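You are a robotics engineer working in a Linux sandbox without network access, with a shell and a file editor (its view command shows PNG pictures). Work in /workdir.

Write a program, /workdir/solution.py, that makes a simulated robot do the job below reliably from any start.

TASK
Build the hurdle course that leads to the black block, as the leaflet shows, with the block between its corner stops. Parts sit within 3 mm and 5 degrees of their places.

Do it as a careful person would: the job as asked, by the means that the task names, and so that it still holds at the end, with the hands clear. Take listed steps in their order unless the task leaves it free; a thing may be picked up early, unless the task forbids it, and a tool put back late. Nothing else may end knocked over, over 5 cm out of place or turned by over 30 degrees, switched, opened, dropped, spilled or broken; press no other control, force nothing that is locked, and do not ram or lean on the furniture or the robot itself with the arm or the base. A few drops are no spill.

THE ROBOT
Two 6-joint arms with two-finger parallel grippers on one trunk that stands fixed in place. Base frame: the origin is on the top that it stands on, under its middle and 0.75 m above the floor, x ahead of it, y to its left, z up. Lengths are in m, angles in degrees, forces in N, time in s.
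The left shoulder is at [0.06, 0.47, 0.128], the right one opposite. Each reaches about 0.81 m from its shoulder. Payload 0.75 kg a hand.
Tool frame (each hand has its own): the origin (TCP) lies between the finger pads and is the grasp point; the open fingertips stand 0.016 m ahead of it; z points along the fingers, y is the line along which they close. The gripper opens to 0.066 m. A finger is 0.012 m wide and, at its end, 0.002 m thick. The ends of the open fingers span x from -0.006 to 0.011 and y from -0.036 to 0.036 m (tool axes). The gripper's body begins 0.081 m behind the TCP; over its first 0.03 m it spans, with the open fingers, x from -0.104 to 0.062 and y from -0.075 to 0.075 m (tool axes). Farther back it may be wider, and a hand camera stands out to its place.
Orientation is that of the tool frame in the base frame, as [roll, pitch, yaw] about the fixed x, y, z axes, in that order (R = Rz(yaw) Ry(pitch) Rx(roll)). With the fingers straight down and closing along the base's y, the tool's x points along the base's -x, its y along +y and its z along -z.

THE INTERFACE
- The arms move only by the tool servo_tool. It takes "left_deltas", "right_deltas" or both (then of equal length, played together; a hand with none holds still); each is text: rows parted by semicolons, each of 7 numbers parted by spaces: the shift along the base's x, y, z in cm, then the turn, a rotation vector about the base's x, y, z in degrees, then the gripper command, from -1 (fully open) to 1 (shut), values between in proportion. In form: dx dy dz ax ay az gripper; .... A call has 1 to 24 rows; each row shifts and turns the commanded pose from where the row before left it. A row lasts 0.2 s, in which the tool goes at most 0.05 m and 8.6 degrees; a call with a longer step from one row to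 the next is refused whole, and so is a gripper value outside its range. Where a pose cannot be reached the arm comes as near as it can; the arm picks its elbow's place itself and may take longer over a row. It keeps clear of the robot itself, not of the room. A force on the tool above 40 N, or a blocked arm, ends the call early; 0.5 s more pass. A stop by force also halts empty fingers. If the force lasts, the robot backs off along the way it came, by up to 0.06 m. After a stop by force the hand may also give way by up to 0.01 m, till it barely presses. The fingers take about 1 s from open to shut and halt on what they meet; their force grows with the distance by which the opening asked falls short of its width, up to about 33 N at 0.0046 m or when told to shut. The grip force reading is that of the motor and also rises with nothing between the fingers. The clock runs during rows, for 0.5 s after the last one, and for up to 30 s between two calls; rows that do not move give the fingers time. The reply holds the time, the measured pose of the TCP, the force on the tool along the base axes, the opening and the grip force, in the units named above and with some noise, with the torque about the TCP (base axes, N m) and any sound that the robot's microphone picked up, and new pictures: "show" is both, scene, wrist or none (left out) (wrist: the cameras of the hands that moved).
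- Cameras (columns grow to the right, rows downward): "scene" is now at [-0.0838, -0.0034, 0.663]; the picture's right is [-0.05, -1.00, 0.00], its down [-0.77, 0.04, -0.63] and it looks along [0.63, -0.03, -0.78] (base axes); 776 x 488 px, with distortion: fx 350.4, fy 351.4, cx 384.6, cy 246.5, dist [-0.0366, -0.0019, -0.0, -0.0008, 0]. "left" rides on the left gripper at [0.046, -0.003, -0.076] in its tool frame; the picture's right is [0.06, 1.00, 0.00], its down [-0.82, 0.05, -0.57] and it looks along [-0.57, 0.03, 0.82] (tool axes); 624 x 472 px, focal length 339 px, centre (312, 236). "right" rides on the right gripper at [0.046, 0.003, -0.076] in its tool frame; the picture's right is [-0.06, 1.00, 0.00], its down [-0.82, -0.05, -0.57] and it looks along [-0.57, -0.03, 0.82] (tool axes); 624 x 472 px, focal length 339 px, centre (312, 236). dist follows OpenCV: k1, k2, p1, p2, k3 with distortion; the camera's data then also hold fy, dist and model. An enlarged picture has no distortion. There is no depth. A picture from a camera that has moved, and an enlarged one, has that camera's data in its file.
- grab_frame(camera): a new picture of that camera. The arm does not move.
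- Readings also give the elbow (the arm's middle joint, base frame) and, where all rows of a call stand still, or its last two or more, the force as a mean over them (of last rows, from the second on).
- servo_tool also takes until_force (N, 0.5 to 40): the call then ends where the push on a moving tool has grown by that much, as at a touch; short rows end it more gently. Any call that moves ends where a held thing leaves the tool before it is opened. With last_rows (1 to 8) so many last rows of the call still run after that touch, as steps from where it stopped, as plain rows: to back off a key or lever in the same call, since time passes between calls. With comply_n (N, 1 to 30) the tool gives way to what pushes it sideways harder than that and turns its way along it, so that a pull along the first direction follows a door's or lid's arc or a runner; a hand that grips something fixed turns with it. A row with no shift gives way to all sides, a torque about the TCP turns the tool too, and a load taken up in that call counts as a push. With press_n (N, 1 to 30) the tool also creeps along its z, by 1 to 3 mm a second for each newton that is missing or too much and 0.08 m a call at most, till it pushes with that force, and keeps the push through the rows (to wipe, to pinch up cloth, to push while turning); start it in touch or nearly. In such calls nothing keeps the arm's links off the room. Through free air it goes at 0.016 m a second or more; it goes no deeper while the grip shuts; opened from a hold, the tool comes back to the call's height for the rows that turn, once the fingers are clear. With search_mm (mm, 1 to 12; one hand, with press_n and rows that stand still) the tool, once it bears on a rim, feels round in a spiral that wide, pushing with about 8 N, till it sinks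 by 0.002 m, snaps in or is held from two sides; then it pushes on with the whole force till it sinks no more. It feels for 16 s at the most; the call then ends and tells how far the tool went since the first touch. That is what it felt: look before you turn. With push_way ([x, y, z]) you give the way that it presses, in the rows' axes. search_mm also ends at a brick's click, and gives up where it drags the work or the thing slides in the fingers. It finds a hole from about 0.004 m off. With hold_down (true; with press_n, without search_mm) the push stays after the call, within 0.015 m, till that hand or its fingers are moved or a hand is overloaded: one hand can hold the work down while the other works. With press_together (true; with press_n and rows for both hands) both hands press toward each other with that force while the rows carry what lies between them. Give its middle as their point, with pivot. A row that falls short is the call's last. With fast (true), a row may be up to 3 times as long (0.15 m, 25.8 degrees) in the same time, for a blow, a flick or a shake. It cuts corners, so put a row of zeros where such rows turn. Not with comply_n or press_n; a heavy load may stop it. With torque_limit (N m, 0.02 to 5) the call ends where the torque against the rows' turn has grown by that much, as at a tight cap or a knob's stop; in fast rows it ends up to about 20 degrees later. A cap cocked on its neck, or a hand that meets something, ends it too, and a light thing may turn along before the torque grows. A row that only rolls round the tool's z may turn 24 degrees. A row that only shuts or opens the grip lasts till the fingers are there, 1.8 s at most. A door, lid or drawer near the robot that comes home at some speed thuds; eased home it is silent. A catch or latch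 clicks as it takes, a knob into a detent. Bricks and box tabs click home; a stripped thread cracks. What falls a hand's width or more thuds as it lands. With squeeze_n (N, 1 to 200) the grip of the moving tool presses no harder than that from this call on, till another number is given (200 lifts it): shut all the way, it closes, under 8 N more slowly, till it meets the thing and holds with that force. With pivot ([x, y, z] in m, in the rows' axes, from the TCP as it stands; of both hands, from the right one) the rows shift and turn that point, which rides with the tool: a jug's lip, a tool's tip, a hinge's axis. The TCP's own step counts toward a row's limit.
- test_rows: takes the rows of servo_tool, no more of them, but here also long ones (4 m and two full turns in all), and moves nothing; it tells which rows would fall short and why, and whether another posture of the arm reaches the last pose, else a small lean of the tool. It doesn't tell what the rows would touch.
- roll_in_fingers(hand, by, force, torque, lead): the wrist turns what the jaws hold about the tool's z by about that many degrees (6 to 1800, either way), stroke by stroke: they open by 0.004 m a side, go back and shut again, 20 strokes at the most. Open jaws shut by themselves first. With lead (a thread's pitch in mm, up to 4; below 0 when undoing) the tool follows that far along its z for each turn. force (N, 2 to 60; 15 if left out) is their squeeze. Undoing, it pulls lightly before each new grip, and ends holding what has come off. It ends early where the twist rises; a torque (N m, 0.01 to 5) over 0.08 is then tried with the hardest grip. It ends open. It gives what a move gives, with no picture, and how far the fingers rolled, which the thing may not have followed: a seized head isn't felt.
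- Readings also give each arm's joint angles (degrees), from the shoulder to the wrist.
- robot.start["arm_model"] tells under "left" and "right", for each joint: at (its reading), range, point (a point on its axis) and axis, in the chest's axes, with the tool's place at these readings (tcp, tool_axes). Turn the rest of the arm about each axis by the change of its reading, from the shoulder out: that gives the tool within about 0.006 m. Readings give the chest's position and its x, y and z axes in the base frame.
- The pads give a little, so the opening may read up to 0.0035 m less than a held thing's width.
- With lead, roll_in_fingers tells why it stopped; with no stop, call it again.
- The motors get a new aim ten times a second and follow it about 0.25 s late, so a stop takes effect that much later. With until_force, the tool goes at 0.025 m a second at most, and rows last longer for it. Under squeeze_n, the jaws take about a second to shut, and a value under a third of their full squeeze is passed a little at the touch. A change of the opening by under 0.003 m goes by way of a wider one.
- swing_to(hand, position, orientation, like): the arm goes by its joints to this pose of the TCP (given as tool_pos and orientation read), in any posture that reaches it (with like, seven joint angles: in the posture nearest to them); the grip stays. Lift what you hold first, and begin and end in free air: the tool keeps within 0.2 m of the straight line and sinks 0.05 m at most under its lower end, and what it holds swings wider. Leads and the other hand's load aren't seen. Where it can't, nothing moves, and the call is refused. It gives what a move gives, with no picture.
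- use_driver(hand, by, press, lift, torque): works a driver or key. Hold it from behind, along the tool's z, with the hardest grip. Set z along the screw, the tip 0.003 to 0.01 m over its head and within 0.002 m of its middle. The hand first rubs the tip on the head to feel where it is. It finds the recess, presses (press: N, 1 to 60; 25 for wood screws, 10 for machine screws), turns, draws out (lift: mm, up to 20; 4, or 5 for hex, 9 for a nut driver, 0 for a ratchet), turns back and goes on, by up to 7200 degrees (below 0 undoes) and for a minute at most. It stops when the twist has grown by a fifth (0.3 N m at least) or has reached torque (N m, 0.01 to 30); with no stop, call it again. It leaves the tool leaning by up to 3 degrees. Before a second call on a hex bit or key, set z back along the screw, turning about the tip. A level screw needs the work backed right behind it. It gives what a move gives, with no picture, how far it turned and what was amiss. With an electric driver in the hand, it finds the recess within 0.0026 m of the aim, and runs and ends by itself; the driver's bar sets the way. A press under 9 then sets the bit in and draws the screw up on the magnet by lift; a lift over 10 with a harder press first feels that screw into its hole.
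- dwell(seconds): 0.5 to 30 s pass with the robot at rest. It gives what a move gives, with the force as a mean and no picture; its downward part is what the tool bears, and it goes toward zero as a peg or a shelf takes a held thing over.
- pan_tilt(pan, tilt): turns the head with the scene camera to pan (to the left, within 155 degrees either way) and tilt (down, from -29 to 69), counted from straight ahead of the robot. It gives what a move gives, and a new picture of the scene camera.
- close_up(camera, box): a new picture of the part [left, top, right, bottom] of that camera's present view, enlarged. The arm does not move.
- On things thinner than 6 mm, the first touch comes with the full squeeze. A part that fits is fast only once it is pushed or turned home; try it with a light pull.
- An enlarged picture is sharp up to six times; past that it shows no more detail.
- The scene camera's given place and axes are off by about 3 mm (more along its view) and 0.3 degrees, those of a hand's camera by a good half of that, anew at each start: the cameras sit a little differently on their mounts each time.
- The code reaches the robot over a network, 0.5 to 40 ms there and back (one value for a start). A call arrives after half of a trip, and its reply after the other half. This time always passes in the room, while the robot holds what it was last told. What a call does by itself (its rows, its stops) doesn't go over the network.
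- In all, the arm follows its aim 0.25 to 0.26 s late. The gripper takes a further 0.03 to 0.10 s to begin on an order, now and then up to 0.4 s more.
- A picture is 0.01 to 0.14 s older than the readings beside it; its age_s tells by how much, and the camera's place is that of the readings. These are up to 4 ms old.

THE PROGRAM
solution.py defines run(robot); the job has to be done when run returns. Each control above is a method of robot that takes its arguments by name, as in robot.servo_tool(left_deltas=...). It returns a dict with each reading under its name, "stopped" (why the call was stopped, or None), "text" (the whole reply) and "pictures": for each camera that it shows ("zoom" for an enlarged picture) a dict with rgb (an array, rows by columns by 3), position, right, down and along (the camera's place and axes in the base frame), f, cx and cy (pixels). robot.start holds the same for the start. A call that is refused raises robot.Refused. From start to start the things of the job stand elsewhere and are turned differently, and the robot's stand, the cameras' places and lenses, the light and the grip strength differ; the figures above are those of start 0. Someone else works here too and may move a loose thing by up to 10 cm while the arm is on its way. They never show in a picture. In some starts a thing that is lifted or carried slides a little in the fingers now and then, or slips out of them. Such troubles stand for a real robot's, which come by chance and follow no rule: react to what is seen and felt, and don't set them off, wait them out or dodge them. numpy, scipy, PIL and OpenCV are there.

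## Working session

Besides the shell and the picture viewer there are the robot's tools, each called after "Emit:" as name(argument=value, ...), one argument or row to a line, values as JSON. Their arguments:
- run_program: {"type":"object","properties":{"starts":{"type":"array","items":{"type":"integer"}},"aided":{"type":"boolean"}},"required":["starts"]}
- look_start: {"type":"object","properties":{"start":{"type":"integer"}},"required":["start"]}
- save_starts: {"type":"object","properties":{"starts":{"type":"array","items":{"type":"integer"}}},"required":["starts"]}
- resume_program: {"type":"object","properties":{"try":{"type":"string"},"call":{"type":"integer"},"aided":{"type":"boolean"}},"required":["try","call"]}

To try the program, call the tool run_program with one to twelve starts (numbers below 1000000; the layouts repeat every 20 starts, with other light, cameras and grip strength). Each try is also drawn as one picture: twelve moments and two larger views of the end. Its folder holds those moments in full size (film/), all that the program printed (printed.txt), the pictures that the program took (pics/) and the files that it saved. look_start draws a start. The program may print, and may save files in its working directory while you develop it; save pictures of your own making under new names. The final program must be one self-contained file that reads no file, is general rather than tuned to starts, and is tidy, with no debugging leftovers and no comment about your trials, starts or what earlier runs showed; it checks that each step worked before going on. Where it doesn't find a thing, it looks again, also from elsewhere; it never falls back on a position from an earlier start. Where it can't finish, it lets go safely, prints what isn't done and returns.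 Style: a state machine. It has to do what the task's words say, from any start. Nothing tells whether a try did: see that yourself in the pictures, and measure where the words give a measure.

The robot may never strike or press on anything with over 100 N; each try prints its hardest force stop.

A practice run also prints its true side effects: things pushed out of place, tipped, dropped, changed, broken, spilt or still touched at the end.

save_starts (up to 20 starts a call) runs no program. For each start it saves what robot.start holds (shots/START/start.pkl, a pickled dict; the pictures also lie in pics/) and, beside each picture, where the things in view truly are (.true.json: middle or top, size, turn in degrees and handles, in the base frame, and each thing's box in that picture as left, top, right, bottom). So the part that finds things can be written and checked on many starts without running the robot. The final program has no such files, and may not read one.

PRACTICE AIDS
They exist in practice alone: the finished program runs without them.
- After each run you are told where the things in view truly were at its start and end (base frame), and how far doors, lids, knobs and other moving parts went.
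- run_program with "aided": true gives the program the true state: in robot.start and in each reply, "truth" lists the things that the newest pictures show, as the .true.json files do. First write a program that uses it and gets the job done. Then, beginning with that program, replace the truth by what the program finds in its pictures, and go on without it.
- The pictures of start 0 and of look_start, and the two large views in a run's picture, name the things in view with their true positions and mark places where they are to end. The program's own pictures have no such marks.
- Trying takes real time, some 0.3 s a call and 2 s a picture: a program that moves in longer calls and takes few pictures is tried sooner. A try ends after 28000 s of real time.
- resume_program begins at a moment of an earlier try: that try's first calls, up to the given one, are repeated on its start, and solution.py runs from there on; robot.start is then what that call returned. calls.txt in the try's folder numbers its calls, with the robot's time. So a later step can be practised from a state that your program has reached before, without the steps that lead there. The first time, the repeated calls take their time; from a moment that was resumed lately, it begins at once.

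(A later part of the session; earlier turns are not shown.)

```bash
cd /workdir && wc -l src/*.py && cat src/d_arm.py
```

```text
   204 src/a_geometry.py
   212 src/b_kit.py
   382 src/c_vision.py
   291 src/d_arm.py
   447 src/e_world.py
   282 src/f_plan.py
   532 src/g_job.py
  2350 total
# ---------------------------------------------------------------- the arms

SHOULDERS = {'left': (0.06, 0.47, 0.128), 'right': (0.06, -0.47, 0.128)}
JOINT_SIGNS = {'left': np.array([-1, 1, 1, -1, 1, -1]), 'right': np.ones(6)}
UPPER_ARM, FOREARM, HAND = np.array([0.05955, 0, 0.3]), 0.3, 0.1997
REACH = 0.585
LINK = block_solid((-50, -50, -40), (65, 50, 345))
JOINT_LOW = np.array([-150, -98, 33, -115, 15, -170]) * DEG
JOINT_HIGH = np.array([150, 66, 168, 115, 121, 170]) * DEG
TYPICAL_LOAD = np.array([1, 7, 3.5, 0.3, 0.3, 0.05])
JOINT_SAG = np.array([0, -1.2, -0.35, -0.27, -0.24, -0.1]) * DEG
JOINT_FRICTION = np.array([0.12, 1.0, 0.37, 0.13, 0.2, 0.2]) * DEG
JOINT_STILL = np.array([0.02, 0.02, 0.025, 0.06, 0.06, 0.15]) * DEG
MODEL_DOUBT = np.r_[np.full(6, 2 * DEG), np.array([0.01, 1, 1, 0.4, 0.4, 0.1]) * DEG,
                    np.full(3, 0.3 * DEG), np.full(3, 5 * MM), np.full(3, 0.2 * DEG), np.full(3, 1.5 * MM)]
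MODEL_NOISE = np.r_[np.full(3, 0.08 * DEG), np.full(3, 0.3 * MM)]
HAND_MIDDLE = np.array([-30, 0, -80]) * MM
FAST, SLOW, GENTLE = 32 * MM, 10 * MM, 3.5 * MM


def spins(axis, angles):
    i, j = (axis + 1) % 3, (axis + 2) % 3
    result = np.zeros(np.shape(angles) + (3, 3))
    result[..., axis, axis] = 1
    result[..., i, i] = result[..., j, j] = np.cos(angles)
    result[..., j, i] = np.sin(angles)
    result[..., i, j] = -np.sin(angles)
    return result


def links_of(joints):
    """The elbow, the wrist and the rotation after each joint, from the shoulder."""
    rotations = list(itertools.accumulate((spins(axis, joints[..., k]) for k, axis in enumerate((2, 1, 1, 2, 1, 2))),
                                          np.matmul))
    elbow = rotations[1] @ UPPER_ARM
    return elbow, elbow + rotations[2][..., 2] * FOREARM, rotations


def tool_of(joints):
    _, wrist, rotations = links_of(joints)
    frames = np.zeros(joints.shape[:-1] + (4, 4))
    frames[..., :3, :3], frames[..., :3, 3], frames[..., 3, 3] = rotations[5], wrist + rotations[5][..., 2] * HAND, 1
    return frames


def joints_of(frames):
    """Joint angles for tool poses counted from the shoulder; out of reach the arm is stretched."""
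    wrist = frames[..., :3, 3] - HAND * frames[..., :3, 2]
    upper, offset = np.linalg.norm(UPPER_ARM), np.arctan2(UPPER_ARM[0], UPPER_ARM[2])
    bend = np.arccos(np.clip(((wrist ** 2).sum(-1) - upper ** 2 - FOREARM ** 2) / (2 * upper * FOREARM), -1, 1))
    waist = np.arctan2(wrist[..., 1], wrist[..., 0])
    shoulder = (np.arctan2(np.hypot(wrist[..., 0], wrist[..., 1]), wrist[..., 2]) - offset
                - np.arctan2(FOREARM * np.sin(bend), upper + FOREARM * np.cos(bend)))
    rest = np.swapaxes(spins(2, waist) @ spins(1, shoulder + bend + offset), -1, -2) @ frames[..., :3, :3]
    return np.stack([waist, shoulder, bend + offset, np.arctan2(rest[..., 1, 2], rest[..., 0, 2]),
                     np.arccos(np.clip(rest[..., 2, 2], -1, 1)), np.arctan2(rest[..., 2, 1], -rest[..., 2, 0])], -1)


def within_limits(joints):
    return ((joints > JOINT_LOW) & (joints < JOINT_HIGH)).all(-1)


def load_of(joints):
    """The torque of the arm's weight on each joint, as a share of a typical one."""
    elbow, wrist, rotations = links_of(joints)
    forward, hand = rotations[2][..., 2], rotations[5]
    masses = [(0.8, elbow * 0.7), (0.35, elbow + forward * 0.1), (0.45, elbow + forward * 0.24),
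              (0.12, wrist + hand[..., 2] * 0.045), (0.6, wrist + hand @ (-0.015, 0, 0.085))]
    hinges = [(0 * elbow, rotations[0][..., 1]), (elbow, rotations[0][..., 1]), (wrist, forward),
              (wrist, rotations[3][..., 1]), (wrist, hand[..., 2])]
    torques = [sum((axis * np.cross(centre - point, -9.81 * mass * UP)).sum(-1) for mass, centre in masses[k:])
               for k, (point, axis) in enumerate(hinges)]
    return np.stack([0 * torques[0]] + torques, -1) / TYPICAL_LOAD


def read_pose(reply, side):
    return pose(reply[f'{side}_tool_pos'], Rotation.from_euler('xyz', reply[f'{side}_orientation'], True).as_matrix())


def subdivided(path, stride, swing=6.5 * DEG):
    """The joint path, without its first point, in steps that move the tool by a stride at the most."""
    path = np.asarray(path)
    dense = np.vstack([np.linspace(a, b, 12, endpoint=False) for a, b in zip(path, path[1:])] + [path[-1:]])
    tools = tool_of(dense)
    turned = np.arccos(np.clip(((tools[1:, :3, :3] * tools[:-1, :3, :3]).sum((1, 2)) - 1) / 2, -1, 1))
    effort = np.maximum(np.linalg.norm(np.diff(tools[:, :3, 3], axis=0), axis=1) / stride,
                        np.maximum(turned, abs(np.diff(dense, axis=0)).max(1)) / swing)
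    done = np.r_[0, np.cumsum(effort + 1e-9)]
    wanted = np.linspace(0, done[-1], int(done[-1]) + 2)[1:]
    return np.stack([np.interp(wanted, done, column) for column in dense.T], 1)


class Interrupted(Exception):
    """A move ended early or somewhere else than it should."""


class Arm:
    """One arm. Its joints are the true angles, which a calibration derives from the readings."""

    def __init__(self, robot, side):
        self.robot, self.side, self.shoulder = robot, side, pose(SHOULDERS[side])
        self.errors, self.sightings = np.zeros(len(MODEL_DOUBT)), []
        self.doubt = np.diag(MODEL_DOUBT ** 2)
        self.told_mount = inverse(read_pose(robot.start, side)) @ told_pose(robot.start['pictures'][side])
        self.white = white_of(robot.start['pictures'][side])
        self.grip, self.way, self.trims = -1.0, np.zeros(6), np.zeros((2, 6))
        self.command, self.synced = None, False
        self.note(robot.start)

    def note(self, reply):
        self.reading = joints_of(inverse(self.shoulder) @ read_pose(reply, self.side))
        self.opening = reply[f'{self.side}_gripper_width']
        return reply

    def look(self, point=None, half_width=None, screens=()):
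        """A view of the hand's camera, enlarged round a point if one is given; the hand is among its screens."""
        if point is None:
            picture = self.robot.grab_frame(camera=self.side)['pictures'][self.side]
        else:
            picture = enlarged(self.robot, self.side, self.robot.start['pictures'][self.side],
                               self.tool @ self.mount, point, half_width)
        self.reading = joints_of(inverse(self.shoulder) @ told_pose(picture) @ inverse(self.told_mount))
        fingers = hand_solids(self.tool, self.opening)[:2]
        return View(picture, self.tool @ self.mount, self.white, fingers + list(screens))

    # ---- the calibrated model

    def cameras_at(self, readings, errors):
        joints = readings + errors[:6] + errors[6:12] * load_of(readings)
        return nudged(self.shoulder, errors[12:18]) @ tool_of(joints) @ nudged(self.told_mount, errors[18:])

    @property
    def base(self):
        return nudged(self.shoulder, self.errors[12:18])

    @property
    def mount(self):
        return nudged(self.told_mount, self.errors[18:])

    @property
    def joints(self):
        return self.reading + self.errors[:6] + self.errors[6:12] * load_of(self.reading)

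    @property
    def tool(self):
        return self.tools_at(self.joints)

    def tools_at(self, joints):
        return self.base @ tool_of(joints)

    def distance_to(self, tool):
        return np.linalg.norm(self.tool[:3, 3] - tool[:3, 3])

    def crowding(self, tools):
        """How likely the robot is to keep the hand from these poses for being too near its shoulder, 0 to 1."""
        middles = tools[..., :3, :3] @ HAND_MIDDLE + tools[..., :3, 3]
        return 1 - ramp(np.linalg.norm(middles - (*self.shoulder[:2, 3], 0.09), axis=-1), 0.195, 0.04)

    def forearm_points(self, joints):
        """Points along the underside of the forearm."""
        elbow, wrist, _ = links_of(joints)
        middle = apply(self.base, elbow[:, None] + (wrist - elbow)[:, None] * np.linspace(0, 1.1, 16)[:, None])
        return np.hstack([middle + offset for offset in np.array([(0, 0, -45), (25, 25, -35), (25, -25, -35),
                                                                  (-25, 25, -35), (-25, -25, -35)]) * MM])

    def link_solids(self, into):
        """The upper arm and the forearm as they stand, in the frame into which a pose leads."""
        elbow, _, rotations = links_of(self.joints)
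        return [(LINK, into @ self.base @ frame) for frame in (pose(rotation=rotations[1]), pose(elbow, rotations[2]))]

    def solve(self, tools):
        return joints_of(inverse(self.base) @ tools)

    def camera_slopes(self, readings):
        """The cameras at some readings, and how they move with each error of the model."""
        cameras = self.cameras_at(readings, self.errors)
        moved = np.array([self.cameras_at(readings, self.errors + step) for step in np.eye(len(self.errors)) * 1e-6])
        skew = moved[..., :3, :3] @ np.swapaxes(cameras[:, :3, :3], 1, 2)
        steps = np.concatenate([skew[..., (2, 0, 1), (1, 2, 0)], moved[..., :3, 3] - cameras[:, :3, 3]], -1)
        return cameras, steps.transpose(1, 2, 0) / 1e-6

    def camera_doubt(self):
        slope = self.camera_slopes(self.reading[None])[1][0]
        return np.sqrt(np.diag(slope @ self.doubt @ slope.T) + MODEL_NOISE ** 2)

    def learn(self, sighting):
        """Refits the model with one more measured camera pose."""
        spread = np.linalg.inv(sighting.weight + np.eye(6)) + np.diag(MODEL_NOISE ** 2)
        self.sightings.append((self.reading, sighting.frame, np.linalg.inv(spread)))
        readings, frames, weights = (np.array(column) for column in zip(*self.sightings))
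        for _ in range(4):
            cameras, slopes = self.camera_slopes(readings)
            gaps = np.array([difference(camera, frame) for camera, frame in zip(cameras, frames)])
            trust = 1 / np.maximum(1, np.einsum('ni,nij,nj->n', gaps, weights, gaps) / 20) ** 0.5
            weighted = np.swapaxes(slopes, 1, 2) @ weights * trust[:, None, None]
            self.doubt = np.linalg.inv((weighted @ slopes).sum(0) + np.diag(MODEL_DOUBT ** -2))
            self.errors = self.errors + self.doubt @ ((weighted @ gaps[..., None]).sum(0)[:, 0]
                                                      - self.errors / MODEL_DOUBT ** 2)

    # ---- moving

    def swing(self, tool):
        """Goes by the robot's own path to a pose as it reads, after which the command is known."""
        angles = np.insert(joints_of(inverse(self.shoulder) @ tool) * JOINT_SIGNS[self.side], 2, 0) / DEG
        reply = self.note(self.robot.swing_to(
            hand=self.side, position=tool[:3, 3].tolist(), like=angles.tolist(),
            orientation=Rotation.from_matrix(tool[:3, :3]).as_euler('xyz', degrees=True).tolist()))
        if reply['stopped']:
            self.command = None
            raise Interrupted(reply['stopped'])
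        self.command, self.way, self.trims, self.synced = tool, np.zeros(6), np.zeros((2, 6)), True

    def lag(self, readings, way):
        """By how much the command has to lead joints that move the given way."""
        return JOINT_SAG * load_of(readings) + JOINT_FRICTION * way + np.where(way > 0, self.trims[1], self.trims[0])

    def send(self, commands):
        """Plays commanded tool poses, one to a row."""
        rows, last, self.command = [], self.command, None
        for command in commands:
            step = difference(last, command)
            count = int(max(np.linalg.norm(step[:3]) / (8.3 * DEG), np.linalg.norm(step[3:]) / 0.048)) + 1
            row = (*step[3:] * 100 / count, *step[:3] / DEG / count, self.grip)
            rows += [' '.join(f'{value:.4f}' for value in row)] * count
            last = command
        for first in range(0, len(rows), 24):
            reply = self.note(self.robot.servo_tool(**{f'{self.side}_deltas': ';'.join(rows[first:first + 24])}))
            if reply['stopped'] or 'out of reach' in reply['text']:
                raise Interrupted(reply['stopped'] or 'a pose was out of reach')
        self.command = last

    def follow(self, legs, stride, free=True):
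        """Moves along legs of joint angles, pausing at the corners and leading each joint by its friction."""
        start, mark, aims = self.joints, self.reading, []
        for leg in legs:
            joints = subdivided([start, *np.atleast_2d(leg)], stride)
            readings = joints - self.errors[:6] - self.errors[6:12] * load_of(joints - self.errors[:6])
            before = readings[0] - joints[0] + start
            for reading in readings:
                moved = abs(reading - mark) > JOINT_STILL
                way, mark = np.where(moved, np.sign(reading - mark), self.way), np.where(moved, reading, mark)
                if (way != self.way)[:3].any() and (stride < FAST or reading is readings[0] or not aims):
                    aims.append(before + self.lag(before, way))
                self.way, before = way, reading
                aims.append(reading + self.lag(reading, way))
            aims.append(aims[-1])
            start = joints[-1]
        self.send(self.shoulder @ tool_of(np.array(aims)))
        short = before - self.reading
        if free:
            if self.distance_to(self.tools_at(start)) > 15 * MM or abs(short).max() > 4 * DEG:
                self.command = None
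                raise Interrupted('the arm did not get there')
            self.trims[(self.way > 0).astype(int), range(6)] += 0.6 * np.clip(short, -0.6 * DEG, 0.6 * DEG)

    def line_to(self, tool):
        """Joint angles along the straight way from the present tool pose to another."""
        start = self.tool
        step = difference(start, tool)
        shares = np.linspace(0, 1, int(np.linalg.norm(step[3:]) / (8 * MM)) + 2)[1:]
        joints = self.solve(np.array([nudged(start, step * share) for share in shares]))
        if abs(np.diff(np.vstack([self.joints, joints]), axis=0)).max() > 60 * DEG:
            raise Interrupted('no straight way')
        return joints

    def glide(self, tool, stride=SLOW, free=True):
        self.follow([self.line_to(tool)], stride, free)

    def settle(self, tool, tolerances, point=(0, 0, 0)):
        """Corrects until a point of the tool is within the tolerances (sideways, in height) of where it belongs."""
        for _ in range(3):
            miss = difference(self.tool, tool, point)
            if np.hypot(*miss[3:5]) < tolerances[0] and abs(miss[5]) < tolerances[1] and abs(miss[:3]).max() < DEG:
                break
            self.glide(tool)

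    def set_opening(self, opening):
        self.grip = float(np.clip(1 - 2 * opening / OPEN, -1, 1))
        self.send([self.command] * 2)

    def regain(self):
        """After a move that ended early, takes the command to be what would hold the arm where it is."""
        self.command, self.synced = self.shoulder @ tool_of(self.reading + self.lag(self.reading, self.way)), False

    def back_off(self, shift):
        """Shifts the command as it stands, which leaves the arm free of whatever it pressed on."""
        before = self.reading
        self.send([shifted(self.command, shift * share) for share in np.linspace(0.2, 1, 5)])
        self.way = np.where(abs(self.reading - before) > JOINT_STILL, np.sign(self.reading - before), self.way)
        if not self.synced:
            self.regain()
```

```bash
cd /workdir && cat src/g_job.py | head -420
```

```text
# ---------------------------------------------------------------- the job

class State(Enum):
    SET_UP = auto()
    CALIBRATE = auto()
    SURVEY = auto()
    EXAMINE = auto()
    CHOOSE = auto()
    SEARCH = auto()
    SHOVE = auto()
    INSPECT = auto()
    GRASP = auto()
    CARRY = auto()
    SEAT = auto()
    RELEASE = auto()
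    VERIFY = auto()
    RECOVER = auto()
    FINISH = auto()
    DONE = auto()


# Shifts against and across the way of the first misses (mm), and turns (steps of the shape's twist).
SEAT_TRIALS = [(0, 0, 0), (0, 0, 0), (1, 0, 0), (0.5, 0, 1), (0.5, 0, -1), (0, 1.1, 0), (0, -1.1, 0), (0, 0, 0),
               (-1.1, 0, 0), (2, 0, 0), (0, 0, 2), (0, 0, -2), (1.4, 1.4, 0), (1.4, -1.4, 0), (0, 0, 0),
               (-1.4, 1.4, 0), (-1.4, -1.4, 0)]
SEARCH_POINTS = [(x, y, 0) for y in (-0.15, 0.15, -0.45, 0.45) for x in (-0.12, 0.12)]
TRIES_PER_STEP, TRIES_PER_GOAL, MOST_INTERRUPTIONS = 6, 5, 40


def parking_pose(side):
    way = 1 if side == 'left' else -1
    return pose((0.1, 0.72 * way, 0.28)) @ turn(2, (180 + 60 * way) * DEG) @ turn(0, np.pi)


def looking_pose(arm, point, distance, slant, heading, lean):
    """The tool pose whose camera sees a point at a distance, slant off the fingers' direction."""
    rotation = turn(2, heading) @ turn(1, np.pi - lean)
    ray = rotation[:3, :3] @ (-np.sin(slant), 0, np.cos(slant))
    return shifted(rotation, point - ray * distance - apply(rotation, arm.mount[:3, 3]))


class Job:
    """The state machine. Each state's method does its step, checks it and returns the next state."""

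    def __init__(self, robot):
        self.robot, self.world = robot, World(robot)
        self.arms = [Arm(robot, side) for side in SHOULDERS]
        self.rng = np.random.default_rng(1)
        self.tries, self.failed_tools, self.misses = Counter(), [], defaultdict(list)
        self.move = self.held = self.place = self.release_opening = None
        self.state = State.SET_UP

    def run(self):
        while self.state is not State.DONE:
            self.state = self.step()
        if not self.world.goals:
            print('Not done: the whole course, as its plate was not found.')
        for goal in self.world.goals:
            if not self.world.part_in(goal):
                print(f'Not done: {goal.name}.')

    def step(self):
        try:
            return getattr(self, self.state.name.lower())()
        except (Interrupted, self.robot.Refused, ValueError, IndexError, cv2.error) as trouble:
            print(f'{self.state.name.capitalize()} was interrupted: {trouble}')
            if self.state in (State.INSPECT, State.GRASP):
                self.failed_tools.append(self.move.tool)
            return State.DONE if self.tried('interruption') > MOST_INTERRUPTIONS + 5 else State.RECOVER

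    # ---- helpers

    @property
    def arm(self):
        return self.move.arm

    @property
    def kind(self):
        return self.move.part.kind

    def tried(self, what):
        """Counts one more try of something and tells how many there have been."""
        self.tries[what] += 1
        return self.tries[what]

    def travel(self, arm, tool, load=np.zeros((0, 3))):
        """Takes an arm to a tool pose over everything that is known to stand on the table."""
        end = arm.solve(tool)
        if abs(end - arm.joints).max() > 2 * DEG:
            cloud = np.vstack([BODY_CLOUD, finger_cloud(arm.opening), load])
            legs = find_path(arm, end, cloud, self.world.relief())
            if legs is None:
                raise Interrupted('no free way')
            arm.follow(legs, FAST)

    def park(self, but=None):
        for arm in self.arms:
            if arm is not but:
                if arm.distance_to(parking_pose(arm.side)) > 0.04:
                    self.travel(arm, parking_pose(arm.side))
                if not arm.synced:
                    arm.swing(parking_pose(arm.side))

    def spread_fingers(self, arm, tool, least):
        """Opens the fingers, fully if there is room for that at a tool pose, so that they hide less."""
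        roomy = self.world.relief().room(tool[None], finger_cloud(OPEN))[0] >= 3 * MM
        opening = OPEN if roomy else least
        if abs(arm.opening - opening) > 3 * MM:
            arm.set_opening(opening)

    def viewing_poses(self, arm, points, nearest, farthest):
        """Safe tool poses, spread over the arm's range, from which its camera sees one of the points."""
        uniform = self.rng.uniform
        tools = np.array([looking_pose(arm, self.rng.choice(points), uniform(nearest, farthest), uniform(18, 50) * DEG,
                                       uniform(-np.pi, np.pi), uniform(-25, 35) * DEG) for _ in range(1500)])
        able = within_limits(arm.solve(tools)) & within_limits(arm.solve(shifted(tools, 0.03 * UP)))
        tools = tools[able & (tools[:, 2, 3] < 0.24) & (arm.crowding(tools) == 0)][:400]
        cloud, relief = np.vstack([BODY_CLOUD, finger_cloud(OPEN)]), self.world.relief()
        for shift in np.array([(0, 0, -45), (20, 20, -20), (20, -20, -20), (-20, 20, -20), (-20, -20, -20)]) * MM:
            tools = tools[relief.room(shifted(tools, shift), cloud) == Relief.MARGINS[-1]]
        return tools

    def hover_over(self, point, nearest, farthest):
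        """Takes the arm that gets the nearest and steepest clear view of a point there; None if neither can."""
        found = []
        solids = [(solid, inverse(frame)) for solid, frame in self.world.solids()
                  if solid.depth(apply(inverse(frame), point)) < -12 * MM]
        for arm in self.arms:
            for tool in self.viewing_poses(arm, [point], nearest, farthest)[:60]:
                eye = apply(tool, arm.mount[:3, 3])
                if all(solid.pierced(apply(into, eye), apply(into, [point]), 5 * MM)[0] > 1 for solid, into in solids):
                    found.append((angle_between(eye - point, UP) + np.linalg.norm(eye - point) / nearest, arm, tool))
        if not found:
            return None
        _, arm, tool = min(found, key=lambda entry: entry[0])
        self.park(but=arm)
        self.travel(arm, tool)
        self.spread_fingers(arm, tool, arm.opening)
        return arm

    def close_view(self, arm, part, spread=1.0):
        return arm.look(part.centre, part.kind.shape.size * spread + 12 * MM, self.world.solids(without=part))

    def learn(self, arm, least):
        """Measures the hand camera's pose on the plate and, if enough marks show, refines the arm's model."""
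        view, doubt = arm.look(screens=self.world.solids()[1:]), arm.camera_doubt()
        if doubt[:3].max() > 0.4 * DEG or doubt[3:].max() > 2 * MM:
            spread = np.repeat([doubt[:3].max(), doubt[3:].max()], 3)
            view.frame = search_camera(view, self.world.plate, spread, self.rng)
        sighting = sight_plate([view], self.world.plate, doubt * 3)
        if sighting.match > 0.6 and sighting.count > least:
            arm.learn(sighting)

    # ---- getting ready

    def set_up(self):
        """Draws the arms in, turns them aside and looks the table over."""
        for arm in self.arms:
            parked = joints_of(inverse(arm.shoulder) @ parking_pose(arm.side))
            arm.swing(arm.shoulder @ tool_of(np.r_[arm.reading[0], parked[1:]]))
            arm.swing(parking_pose(arm.side))
        if not any(self.world.turn_head(pan, tilt) for pan, tilt in ((0, 52), (0, 62), (25, 50), (-25, 50), (0, 40))):
            return State.DONE
        self.world.survey()
        return State.CALIBRATE

    def calibrate(self):
        """Shows the plate to each hand's camera from the poses that tell the most about its arm."""
        points = apply(self.world.plate, self.rng.uniform((-0.03, -0.1, PLATE_TOP), (0.03, 0.1, PLATE_TOP), (50, 3)))
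        for arm in self.arms:
            self.park(but=arm)
            tools = self.viewing_poses(arm, points, 0.17, 0.42)
            while len(tools) and len(arm.sightings) < 9 and self.tried(('calibration', arm.side)) < 20:
                cameras, slopes = arm.camera_slopes(arm.solve(tools))
                distances = np.linalg.norm(cameras[:, :3, 3] - self.world.plate[:3, 3], axis=1)
                slopes = slopes / MODEL_NOISE[:, None] / np.maximum(1, distances / 0.25)[:, None, None] ** 2
                gain = np.linalg.slogdet(np.eye(6) + slopes @ arm.doubt @ np.swapaxes(slopes, 1, 2))[1]
                gain -= 0.3 * abs(arm.solve(tools) - arm.joints).max(1)
                if not arm.sightings:
                    gain = -abs(distances - 0.25) - abs(cameras[:, 2, 2] + 0.95)
                self.travel(arm, tools[gain.argmax()])
                tools = np.delete(tools, gain.argmax(), 0)
                self.learn(arm, 60)
        self.tried('calibrated')
        if min(len(arm.sightings) for arm in self.arms) < 4:
            print('The hand cameras could not be calibrated on the plate.')
            return State.FINISH
        return State.SURVEY

    # ---- deciding

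    def survey(self):
        self.park()
        self.world.survey()
        return State.EXAMINE

    def examine(self):
        """Looks down from a hand at the parts that have been seen from one side only."""
        parts = [part for part in self.world.parts if not part.examined]
        if not parts:
            return State.CHOOSE
        first = min(parts, key=lambda part: part.centre[1])
        arm = self.hover_over(first.centre, 0.22, 0.34)
        view = arm and arm.look(screens=self.world.fixtures)
        for part in parts if arm else []:
            ray = view.eye - part.centre
            plain = view.shows(apply(part.frame, part.kind.shape.cloud), border=30).mean() > 0.8
            if part is first or (plain and angle_between(ray, UP) < 40 * DEG and np.linalg.norm(ray) < 0.38):
                part.examined = self.world.remeasure(part, self.close_view(arm, part, 1.5))
        first.examined = True
        return State.EXAMINE

    def aversion(self, arm, tools):
        """Extra cost for grasps like those that have failed."""
        costs = np.zeros(tools.shape[:-2])
        for failed in self.failed_tools:
            costs += 2.0 * ((np.linalg.norm(tools[..., :3, 3] - failed[:3, 3], axis=-1) < 12 * MM)
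                            & turned_alike(tools, failed, 25 * DEG))
        return costs

    def choose(self):
        goals = self.world.open_goals()
        if not goals:
            return State.VERIFY
        allowed = TRIES_PER_STEP + TRIES_PER_GOAL * sum(goal.step == goals[0].step for goal in self.world.goals)
        if self.tried(('step', goals[0].step)) > allowed:
            return State.FINISH
        searched = self.tries['search', goals[0].step]
        self.move = plan(self.world, self.arms, self.world.loose_parts([goals[0].kind]), goals, self.aversion)
        if self.move is None and searched:
            self.move = plan_clearing(self.world, self.arms, goals, self.aversion)
        self.tries['look'] = self.tries['carry'] = 0
        return State.INSPECT if self.move else State.SHOVE if searched else State.SEARCH

    def search(self):
        """Looks from the hands: at the parts that seem impossible to take, and all over the table for missing ones."""
        goal = self.world.open_goals()[0]
        kind = goal.kind
        self.tries.update([('search', goal.step), ('step', goal.step)])
        for part in self.world.loose_parts([kind]):
            arm = self.hover_over(part.centre, 0.13, 0.26)
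            if arm and not self.world.remeasure(part, self.close_view(arm, part)):
                self.world.parts.remove(part)
        for point in SEARCH_POINTS:
            if self.world.missing(kind):
                scatter = self.rng.uniform(-0.05, 0.05, 3) * (1, 1, 0)
                arm = self.hover_over(apply(self.world.plate, point + scatter), 0.28, 0.4)
                if arm:
                    self.world.gather(arm.look(), arm.look)
        return State.EXAMINE

    def shove(self):
        """Pushes a part that can't be taken where it lies into the open."""
        parts = self.world.loose_parts([self.world.open_goals()[0].kind])
        shove = min(filter(None, (plan_shove(self.world, self.arms, part) for part in parts)),
                    key=lambda shove: shove.cost, default=None)
        if shove is None:
            return State.SEARCH
        arm = shove.arm
        self.park(but=arm)
        arm.set_opening(3 * MM)
        self.travel(arm, backed(shove.start, 50 * MM))
        for distance in (35 * MM, 25 * MM):
            arm.glide(backed(shove.start, distance))
        arm.settle(backed(shove.start, 25 * MM), (1.3 * MM, 2 * MM))
        arm.glide(shove.start, free=False)
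        arm.glide(shove.end, GENTLE, free=False)
        arm.glide(backed(shove.end, 50 * MM), free=False)
        return self.forget(shove.part)

    # ---- taking a part

    def inspect(self):
        """Hovers over the part, measures it with the hand's camera and plans the grasp anew."""
        arm, part, here = self.arm, self.move.part, self.move.tool
        hover = backed(here, self.kind.grasps.backs[self.move.grasp])
        self.park(but=arm)
        self.spread_fingers(arm, hover, self.move.opening)
        self.travel(arm, hover)
        if not self.world.remeasure(part, self.close_view(arm, part)):
            print(f'The {self.kind.name} is not where it was.')
            return self.forget(part)
        if part not in self.world.loose_parts():
            return State.CHOOSE

        def aversion(other, tools):
            return self.aversion(other, tools) + 1.0 * ~turned_alike(tools, here, 15 * DEG) + 2.0 * (other is not arm)

        move = cheapest_move(part, self.arms, self.move.places, self.world.relief(without=part), aversion)
        if move is None or move.cost > self.move.cost + 3 or self.tried('look') > 4:
            return State.CHOOSE
        self.move, step = move, difference(here, move.tool)
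        close = move.arm is arm and np.linalg.norm(step[:3]) < 22 * DEG and np.linalg.norm(step[3:]) < 12 * MM
        return State.GRASP if close else State.INSPECT

    def forget(self, part):
        """Clears the view, so that a part whose pose is in doubt is looked for anew."""
        self.park()
        self.world.parts.remove(part)
        return State.SURVEY

    def grasp(self):
        arm, move, grasps = self.arm, self.move, self.kind.grasps
        width, back = grasps.widths[move.grasp], grasps.backs[move.grasp]
        arm.grip = float(np.clip(1 - 2 * move.opening / OPEN, -1, 1))
        for distance in (back - 8 * MM, back - 18 * MM):
            arm.glide(backed(move.tool, distance))
        arm.settle(backed(move.tool, back - 18 * MM), (1.3 * MM, 2 * MM))
        arm.glide(move.tool, free=False)
        if arm.distance_to(move.tool) < 7 * MM:
            arm.settle(move.tool, (1.2 * MM, 1.2 * MM))
        if arm.distance_to(move.tool) < 4.5 * MM:
            arm.set_opening(0)
        if not width - 5 * MM < arm.opening < width + 2.5 * MM:
            print(f'The fingers did not get hold of the {self.kind.name}.')
            self.failed_tools.append(move.tool)
            arm.set_opening(move.opening)
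            arm.glide(backed(arm.tool, back), free=False)
            return self.forget(move.part)
        self.held = self.squared_up(inverse(arm.tool) @ move.part.frame)
        self.world.parts.remove(move.part)
        arm.glide(shifted(arm.tool, LIFT * UP), GENTLE, free=False)
        return State.CARRY

    def squared_up(self, held):
        """A part's pose in the tool frame after the fingers have centred it and lined it up with their pads."""
        planned = inverse(self.move.tool) @ self.move.part.frame
        pivot = inverse(planned)[:3, 3]
        return nudged(planned, difference(planned, held, pivot) * (0, 1, 0, 1, 0, 1), pivot)

    @property
    def foot(self):
        """The middle of the held part's lower end, in the tool frame."""
        return apply(self.held, (0, 0, -PEG_LENGTH if PEG in self.kind.shape.solids else 0))

    def holds(self):
        return self.held is not None and self.arm.opening > 5 * MM

    def measure_held(self):
        """Updates where the part sits in the hand, from the hand's camera and the head's."""
        if not self.holds():
            raise Interrupted(f'the {self.kind.name} slipped out')
        arm, shape = self.arm, self.kind.shape
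        centre = apply(arm.tool @ self.held, shape.centre)
        views = near, far = arm.look(centre, shape.size + 7 * MM), self.world.look_at(centre, shape.size * 1.2)
        into = inverse(arm.tool)
        fingers = hand_solids(np.eye(4), arm.opening + 3.7 * MM)
        around = [(solid, into @ frame) for solid, frame in self.world.solids()]
        near.frame, near.screens, near.slack = arm.mount, fingers[:2] + around, 0.1 * MM
        far.frame, far.screens, far.slack = into @ far.frame, fingers + around + arm.link_solids(into), 1.0 * MM
        fit = fit_held(self.kind, self.held, views)
        if fit.match > 0.45:
            self.held = fit.frame

    # ---- putting it down

    def carry(self):
        """Picks the best place for the part as it is held and takes it there."""
        arm, kind, part = self.arm, self.kind, self.move.part
        self.measure_held()
        relief, tool = self.world.relief(), inverse(self.held)
        grasp = Grasps(backed(tool[None], 2 * MM), kind.grasps.widths[[self.move.grasp]],
                       np.array([grasp_back(kind.shape, tool) - 2 * MM]), np.zeros(1))

        def best_of(places):
            costs = place_costs(arm, kind, grasp, places, relief)[:, 0]
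            return places[costs.argmin()] if np.isfinite(costs).any() else None

        place = best_of(self.move.places) if self.tried('carry') <= 3 else None
        if place is None:
            place = best_of(waystations(self.world, relief, part, self.arms))
        if place is None:
            place = Place(part.frame, 0.0, None, part.frame)
        frames = place.frame @ np.array(kind.symmetries)
        costs, openings = rate(arm, grasp, frames, relief)
        twin = costs[0].argmin()
        self.place = Place(frames[twin], 0.0, place.goal, place.settled)
        self.release_opening = max(openings[0, twin], grasp.widths[0] + 7 * MM)
        self.travel(arm, shifted(self.place.frame @ tool, LIFT * UP), apply(self.held, kind.shape.cloud))
        return State.SEAT

    def aim(self):
        """The tool pose, as the arm's model counts, that puts the part in its place."""
        arm = self.arm
        self.measure_held()
        target = self.place.frame @ inverse(self.held)
        if self.place.goal:
            view = arm.look(screens=self.world.solids()[1:] + Part(self.kind, arm.tool @ self.held).solids)
            sighting = sight_plate([view], self.world.plate, np.repeat([0.15 * DEG, 0.8 * MM], 3), (6, 4, 2, 2))
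            if sighting.match > 0.5 and sighting.count > 8:
                target = view.frame @ inverse(sighting.frame) @ target
        return target

    def next_trial(self, target):
        """The tool pose to try, which strays the more from the target the more often the goal was missed."""
        misses = self.misses[self.place.goal.name]
        against, across, turns = SEAT_TRIALS[len(misses) % len(SEAT_TRIALS)]
        x, y = -sum(misses[:2], np.zeros(2))
        shift = apply(turn(2, np.arctan2(y, x)), (against * MM, across * MM, 0))
        return nudged(target, np.r_[0, 0, turns * (self.kind.shape.twist or DEG), shift], self.foot)

    def push_home(self, target):
        """Lowers the part in one steady way, as the joints follow best then; tells whether it went all the way in."""
        arm, sinks, foot = self.arm, self.kind.sinks, self.foot
        for clearance in (12 * MM, 7 * MM, 3 * MM):
            arm.glide(shifted(target, (sinks + clearance) * UP))
        arm.settle(shifted(target, (sinks + 3 * MM) * UP), (0.8 * MM, 2 * MM), foot)
        arm.glide(shifted(target, -1.5 * MM * UP), GENTLE, free=False)
        x, y, height = difference(target, arm.tool, foot)[3:]
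        if np.hypot(x, y) > 4.5 * MM:
            return False
        for push in (3 * MM, 5 * MM):
            if 1.5 * MM < height < sinks - 3 * MM:
                arm.glide(shifted(target, (x / 2, y / 2, -push)), GENTLE, free=False)
                height = difference(target, arm.tool, foot)[5]
        return height < max(3 * MM, sinks / 2)

    def may_let_go(self, target):
        """Whether a part that went in hasn't given way in the fingers and, if it is a bar, is midway on its posts."""
        arm, before = self.arm, self.held
```

```bash
cd /workdir && sed -n 420,540p src/g_job.py; cat w/dev.py | head -120
```

```text
        arm, before = self.arm, self.held
        lengthwise = difference(target, arm.tool, self.foot)[3:] @ self.place.frame[:3, 0]
        self.measure_held()
        height = difference(target @ before, arm.tool @ self.held, self.kind.shape.centre)[5]
        firm = angle_between(before[:3, 2], self.held[:3, 2]) < 10 * DEG and height < max(4 * MM, self.kind.sinks * 0.6)
        return firm and (self.kind is not BAR or abs(lengthwise) < 1.2 * MM)

    def seat(self):
        """Sets the part down on a free spot, or into its goal, feeling round that if it doesn't go in."""
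        arm, shape, planned = self.arm, self.kind.shape, self.held
        for _ in SEAT_TRIALS:
            target = self.aim()
            slid = difference(planned, self.held, shape.centre)
            if (np.linalg.norm(slid[:3]) > 9 * DEG or np.linalg.norm(slid[3:]) > 6 * MM) and self.tries['carry'] < 8:
                return State.CARRY
            if not self.place.goal:
                for clearance in (12 * MM, 4 * MM):
                    arm.glide(shifted(target, clearance * UP))
                arm.glide(target, GENTLE, free=False)
                return State.RELEASE
            if self.push_home(self.next_trial(target)) and self.may_let_go(target):
                return State.RELEASE
            self.misses[self.place.goal.name].append(difference(target, arm.tool, self.foot)[3:5])
            arm.glide(shifted(arm.tool, 12 * MM * UP), GENTLE, free=False)
            arm.glide(shifted(target, (self.kind.sinks + 17 * MM) * UP))
        print(f'The {self.place.goal.name} did not go in.')
        self.tries['carry'] += 3
        return State.CARRY

    def release(self):
        arm, kind, place = self.arm, self.kind, self.place
        back = grasp_back(kind.shape, inverse(self.held))
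        part, self.held = Part(kind, place.frame if place.goal else place.settled), None
        self.world.parts.append(part)
        arm.set_opening(self.release_opening)
        arm.glide(backed(arm.tool, back), free=False)
        self.spread_fingers(arm, arm.tool, arm.opening)
        if place.goal:
            self.learn(arm, 15)
            self.check(arm, part, place.goal)
        elif not self.world.remeasure(part, self.close_view(arm, part)):
            return self.forget(part)
        return State.SURVEY

    def check(self, arm, part, goal):
        """Looks from a hand whether a part sits in its goal, and notes it if not."""
        fit = self.world.fit_seated(part, self.close_view(arm, part), SEATED_DOUBT)
        if fit.counts.sum() > 20 and (fit.match < 0.5 or not sits_in(goal, fit.frame)):
            print(f'The {goal.name} does not sit right.')
            part.frame = fit.frame
            if fit.match < 0.5:
                self.forget(part)

    # ---- ending

    def verify(self):
        """Takes a close look at each part of the course, and a second one from a hand where it seems off."""
        if self.tried('verification') > 3:
            return State.FINISH
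        self.park()
        doubtful = []
        for goal in self.world.goals:
            part = self.world.part_in(goal)
            view = self.world.look_at(part.centre, part.kind.shape.size * 1.2, self.world.solids(without=part))
            fit = self.world.fit_seated(part, view, SEATED_DOUBT * (0.4, 0.4, 0.4, 1, 1, 0.2))
            if fit.counts.sum() > 20 and (fit.match < 0.5 or not sits_in(goal, fit.frame)):
                doubtful.append((part, goal))
        for part, goal in doubtful:
            arm = self.hover_over(part.centre, 0.13, 0.26)
            if arm:
                self.learn(arm, 15)
                self.check(arm, part, goal)
        return State.SURVEY if self.world.open_goals() else State.FINISH

    def recover(self):
        """After an interruption: gets the hands clear and goes on with the part that is held, if any."""
        for arm in self.arms:
            if arm.command is None:
                arm.regain()
        if not self.holds():
            self.held = None
        for arm in self.arms:
            carrying = self.held is not None and arm is self.arm
            if not carrying and arm.grip == 1:
                arm.set_opening(arm.opening + 14 * MM)
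            if arm.tool[2, 3] < 0.2:
                arm.back_off(25 * MM * (UP if carrying else -arm.tool[:3, 2]))
        if self.held is not None and (self.tries['carry'] > 6 or self.tries['interruption'] > MOST_INTERRUPTIONS):
            return self.put_down()
        if self.tries['interruption'] > MOST_INTERRUPTIONS:
            return State.FINISH
        if self.held is not None:
            return State.CARRY
        return State.SURVEY if self.tries['calibrated'] else State.CALIBRATE if self.world.floors else State.SET_UP

    def put_down(self):
        """Lowers the part that is held onto whatever lies under it."""
        arm, frame = self.arm, self.arm.tool @ self.held
        points = np.vstack([apply(frame, self.kind.shape.cloud), apply(arm.tool, finger_cloud(arm.opening)),
                            apply(arm.tool, BODY_CLOUD)])
        drop = (points[:, 2] - self.world.relief().heights_under(points)).min() - MM
        frame = shifted(frame, -drop * UP)
        self.place, self.release_opening = Place(frame, 0.0, None, frame), arm.opening + 10 * MM
        arm.glide(frame @ inverse(self.held), free=False)
        return State.RELEASE

    def finish(self):
        self.park()
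        return State.DONE


def run(robot):
    Job(robot).run()
# ======== development harness (not part of the final program)
import pickle, time, os, sys, traceback, json
np.set_printoptions(precision=2, suppress=True, linewidth=200)
CFG = json.load(open('/workdir/w/cfg.json'))
LOGF = None
def log(*w):
    LOGF.write('[%4d %4.0f] ' % (REC.n, time.time() - T0) + ' '.join('%.2f' % x if isinstance(x, (float, np.floating)) else str(x) for x in w) + '\n'); LOGF.flush()
def fmt(d): return 'rot%s mm%s' % (np.round(d[:3] / DEG, 1), np.round(d[3:] / MM, 1))
class Rec:
    def __init__(s, robot):
        s.robot, s.Refused, s.start, s.n, s.truth, s.calls = robot, robot.Refused, robot.start, 0, [], []
    def __getattr__(s, name):
        f = getattr(s.robot, name)
        def call(**k):
            r = f(**k); s.n += 1
            if r.get('truth'): s.truth = r['truth']
            s.calls.append((s.n, name, k, {a: b for a, b in r.items() if a != 'pictures'}))
            if r.get('stopped'): log('STOPPED', r['stopped'])
            if 'sound' in r.get('text', '').lower(): log('SOUND', [l for l in r['text'].split('\n') if 'sound' in l.lower()])
            return r
        return call
SHARED = {'racks': RACKS, 'body': HAND_BODY, 'peg': [PEG]}
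CLASSES = (Job, World, Arm, Part, Move, Place, Goal, View, Solid, Grasps, Fit)
def freeze(o, memo):
    if o is REC: return ('@robot',)
    if isinstance(o, Kind): return ('@kind', o.name)
    if isinstance(o, State): return ('@state', o.name)
    if isinstance(o, Solid):
        for n, L in SHARED.items():
            for i, x in enumerate(L):
                if x is o: return ('@solid', n, i)
    if isinstance(o, CLASSES):
        if id(o) not in memo:
            memo[id(o)] = d = {'@cls': type(o).__name__}
            for k, v in o.__dict__.items():
                if isinstance(o, View) and k in ('maps', 'grey'): v = {}
                if isinstance(o, View) and k == 'grey': continue
                if isinstance(o, View) and k == 'rgb': v = cv2.imencode('.jpg', (v * 128).clip(0, 255).astype('u1'), [cv2.IMWRITE_JPEG_QUALITY, 97, cv2.IMWRITE_JPEG_SAMPLING_FACTOR, cv2.IMWRITE_JPEG_SAMPLING_FACTOR_444])[1]
                d[k] = freeze(v, memo)
        return memo[id(o)]
    if isinstance(o, (Counter, defaultdict)): return o
    if isinstance(o, (list, tuple, set)): return type(o)(freeze(x, memo) for x in o)
    if isinstance(o, dict): return {k: freeze(v, memo) for k, v in o.items()}
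    return o
def thaw(o, memo):
    if isinstance(o, tuple) and o and isinstance(o[0], str) and o[0].startswith('@'):
        return REC if o[0] == '@robot' else next(k for k in KINDS if k.name == o[1]) if o[0] == '@kind' else State[o[1]] if o[0] == '@state' else SHARED[o[1]][o[2]]
    if isinstance(o, dict) and '@cls' in o:
        if id(o) not in memo:
            memo[id(o)] = x = object.__new__(globals()[o['@cls']])
            for k, v in o.items():
                if k != '@cls': x.__dict__[k] = thaw(v, memo)
            if o['@cls'] == 'View': x.rgb = (x.rgb if x.rgb.ndim == 3 else cv2.imdecode(x.rgb, 1)).astype('f4') / 128
        return memo[id(o)]
    if isinstance(o, (Counter, defaultdict)): return o
    if isinstance(o, (list, tuple, set)): return type(o)(thaw(x, memo) for x in o)
    if isinstance(o, dict): return {k: thaw(v, memo) for k, v in o.items()}
    return o
def draw_fit(name, shape, frame, views):
    ims = []
    for v in views:
        im = (np.sqrt(v.rgb[:, :, ::-1].clip(0)) * 220).clip(0, 255).astype('u1').copy()
        pts, _ = shape.outline(apply(inverse(frame), v.eye), max(1.0 * MM, shape.size / 40)); P = apply(frame, pts); ok = v.shows(P)
        for u, k in zip(v.project(P).clip(-9e3, 9e3), ok): cv2.circle(im, (int(u[0] * 16), int(u[1] * 16)), 18, (0, 255, 0) if k else (255, 0, 255), -1, cv2.LINE_AA, 4)
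        ims.append(cv2.resize(im, None, fx=400 / im.shape[0], fy=400 / im.shape[0], interpolation=cv2.INTER_AREA)[:400])
    cv2.imwrite('dbg/%04d_%s.jpg' % (REC.n, name), np.hstack(ims))
def truth_gap(kind, frame, job):
    T = [t for t in REC.truth if 'centre' in t and t['name'].split()[-1] == kind.name.split()[-1]]
    if not T: return ''
    off = np.r_[job.world.plate[:2, 3] - (np.round((job.world.plate[:2, 3] - [.03, 0]) / .05) * .05 + [.03, 0]), 0]
    c = apply(frame, kind.shape.centre) - off; t = min(T, key=lambda t: np.linalg.norm(c - t['centre']))
    return 'truth e=%s tilt %.0f/%s yaw %.1f/%s' % (np.round((c - t['centre']) / MM, 1), angle_between(frame[:3, 2], UP) / DEG, t['tilt'], np.arctan2(frame[1, 0], frame[0, 0]) / DEG, t['yaw'])
_fit_part = fit_part
LASTFIT = {}
def fit_part(shape, guess, views, *a, **k):
    f = _fit_part(shape, guess, views, *a, **k); LASTFIT['views'] = views; LASTFIT['fit'] = f
    return f
def wrap(cls, name):
    def deco(g):
        old = getattr(cls, name)
        setattr(cls, name, lambda self, *a, **k: g(self, old, *a, **k))
    return deco
@wrap(Job, 'push_home')
def _(s, old, target):
    k = len(MOVES); n = REC.n; ok = old(s, target); foot = apply(s.held, (0, 0, -PEG_LENGTH if PEG in s.kind.shape.solids else 0))
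    log('  push', ok, ' '.join(('' if m[5] else '*') + str((difference(target, m[8], foot)[3:] / MM).round(1)).replace('  ', ' ') for m in MOVES[k:])); return ok
@wrap(Job, 'check')
def _(s, old, arm, part, goal):
    before = part.frame; old(s, arm, part, goal); f = LASTFIT['seated']
    log('  check', goal.name, f.match, f.hits, fmt(difference(before, f.frame, part.kind.shape.centre)))
    draw_fit('chk', part.kind.shape, f.frame, LASTFIT['views'])
@wrap(Arm, 'learn')
def _(s, old, sighting):
    d = difference(s.tool @ s.mount, sighting.frame); old(s, sighting)
    log('  learn', s.side, sighting.count, sighting.match, 'before', fmt(d), 'after', fmt(difference(s.tool @ s.mount, sighting.frame)))
@wrap(Arm, 'follow')
def _(s, old, legs, stride, free=True):
    try: old(s, legs, stride, free)
    finally:
        r = REC.calls[-1][3]; end = np.atleast_2d(legs[-1])[-1]
        MOVES.append((REC.n, s.side, s.reading.copy(), s.way.copy(), None if s.command is None else joints_of(inverse(s.shoulder) @ s.command), free, stride, end - s.joints, s.tool))
        if CFG.get('moves'): log('    move', s.side[0], 'str%.0f' % (stride / MM), 'miss', fmt(difference(s.tools_at(end), s.tool)), 'F', np.array(r.get(s.side + '_wrist_force')), 'w', s.opening / MM)
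MOVES = []
@wrap(World, 'remeasure')
def _(s, old, part, view):
    before = part.frame; LASTFIT['again'] = A = []; ok = old(s, part, view); f = next((x[1] for x in A if x[1].frame is part.frame), A[0][1])
    log('  remeasure', part.kind.name, ok, f.matches, f.hits, 'merits', np.sort([x[0] for x in A])[::-1][:3], fmt(difference(before, part.frame, part.kind.shape.centre)), truth_gap(part.kind, part.frame, JOB))
    draw_fit('pre', part.kind.shape, part.frame, [view] + ([part.view] if part.view else [])); return ok
@wrap(Job, 'measure_held')
def _(s, old, *a):
    before = s.held; old(s, *a); f = LASTFIT['held']
    log('  held', f.matches, f.hits, fmt(difference(before, s.held, s.kind.shape.centre)), 'w', s.arm.opening / MM, truth_gap(s.kind, s.arm.tool @ s.held, s))
    draw_fit('held', s.kind.shape, s.held, LASTFIT['views'])
_fit_again, _fit_alike = fit_again, fit_alike
def fit_again(*a):
    r = _fit_again(*a); LASTFIT.setdefault('again', []).append(r); return r
def fit_alike(*a):
    f = LASTFIT['alike'] = _fit_alike(*a)
    return f
@wrap(World, 'fit_seated')
```

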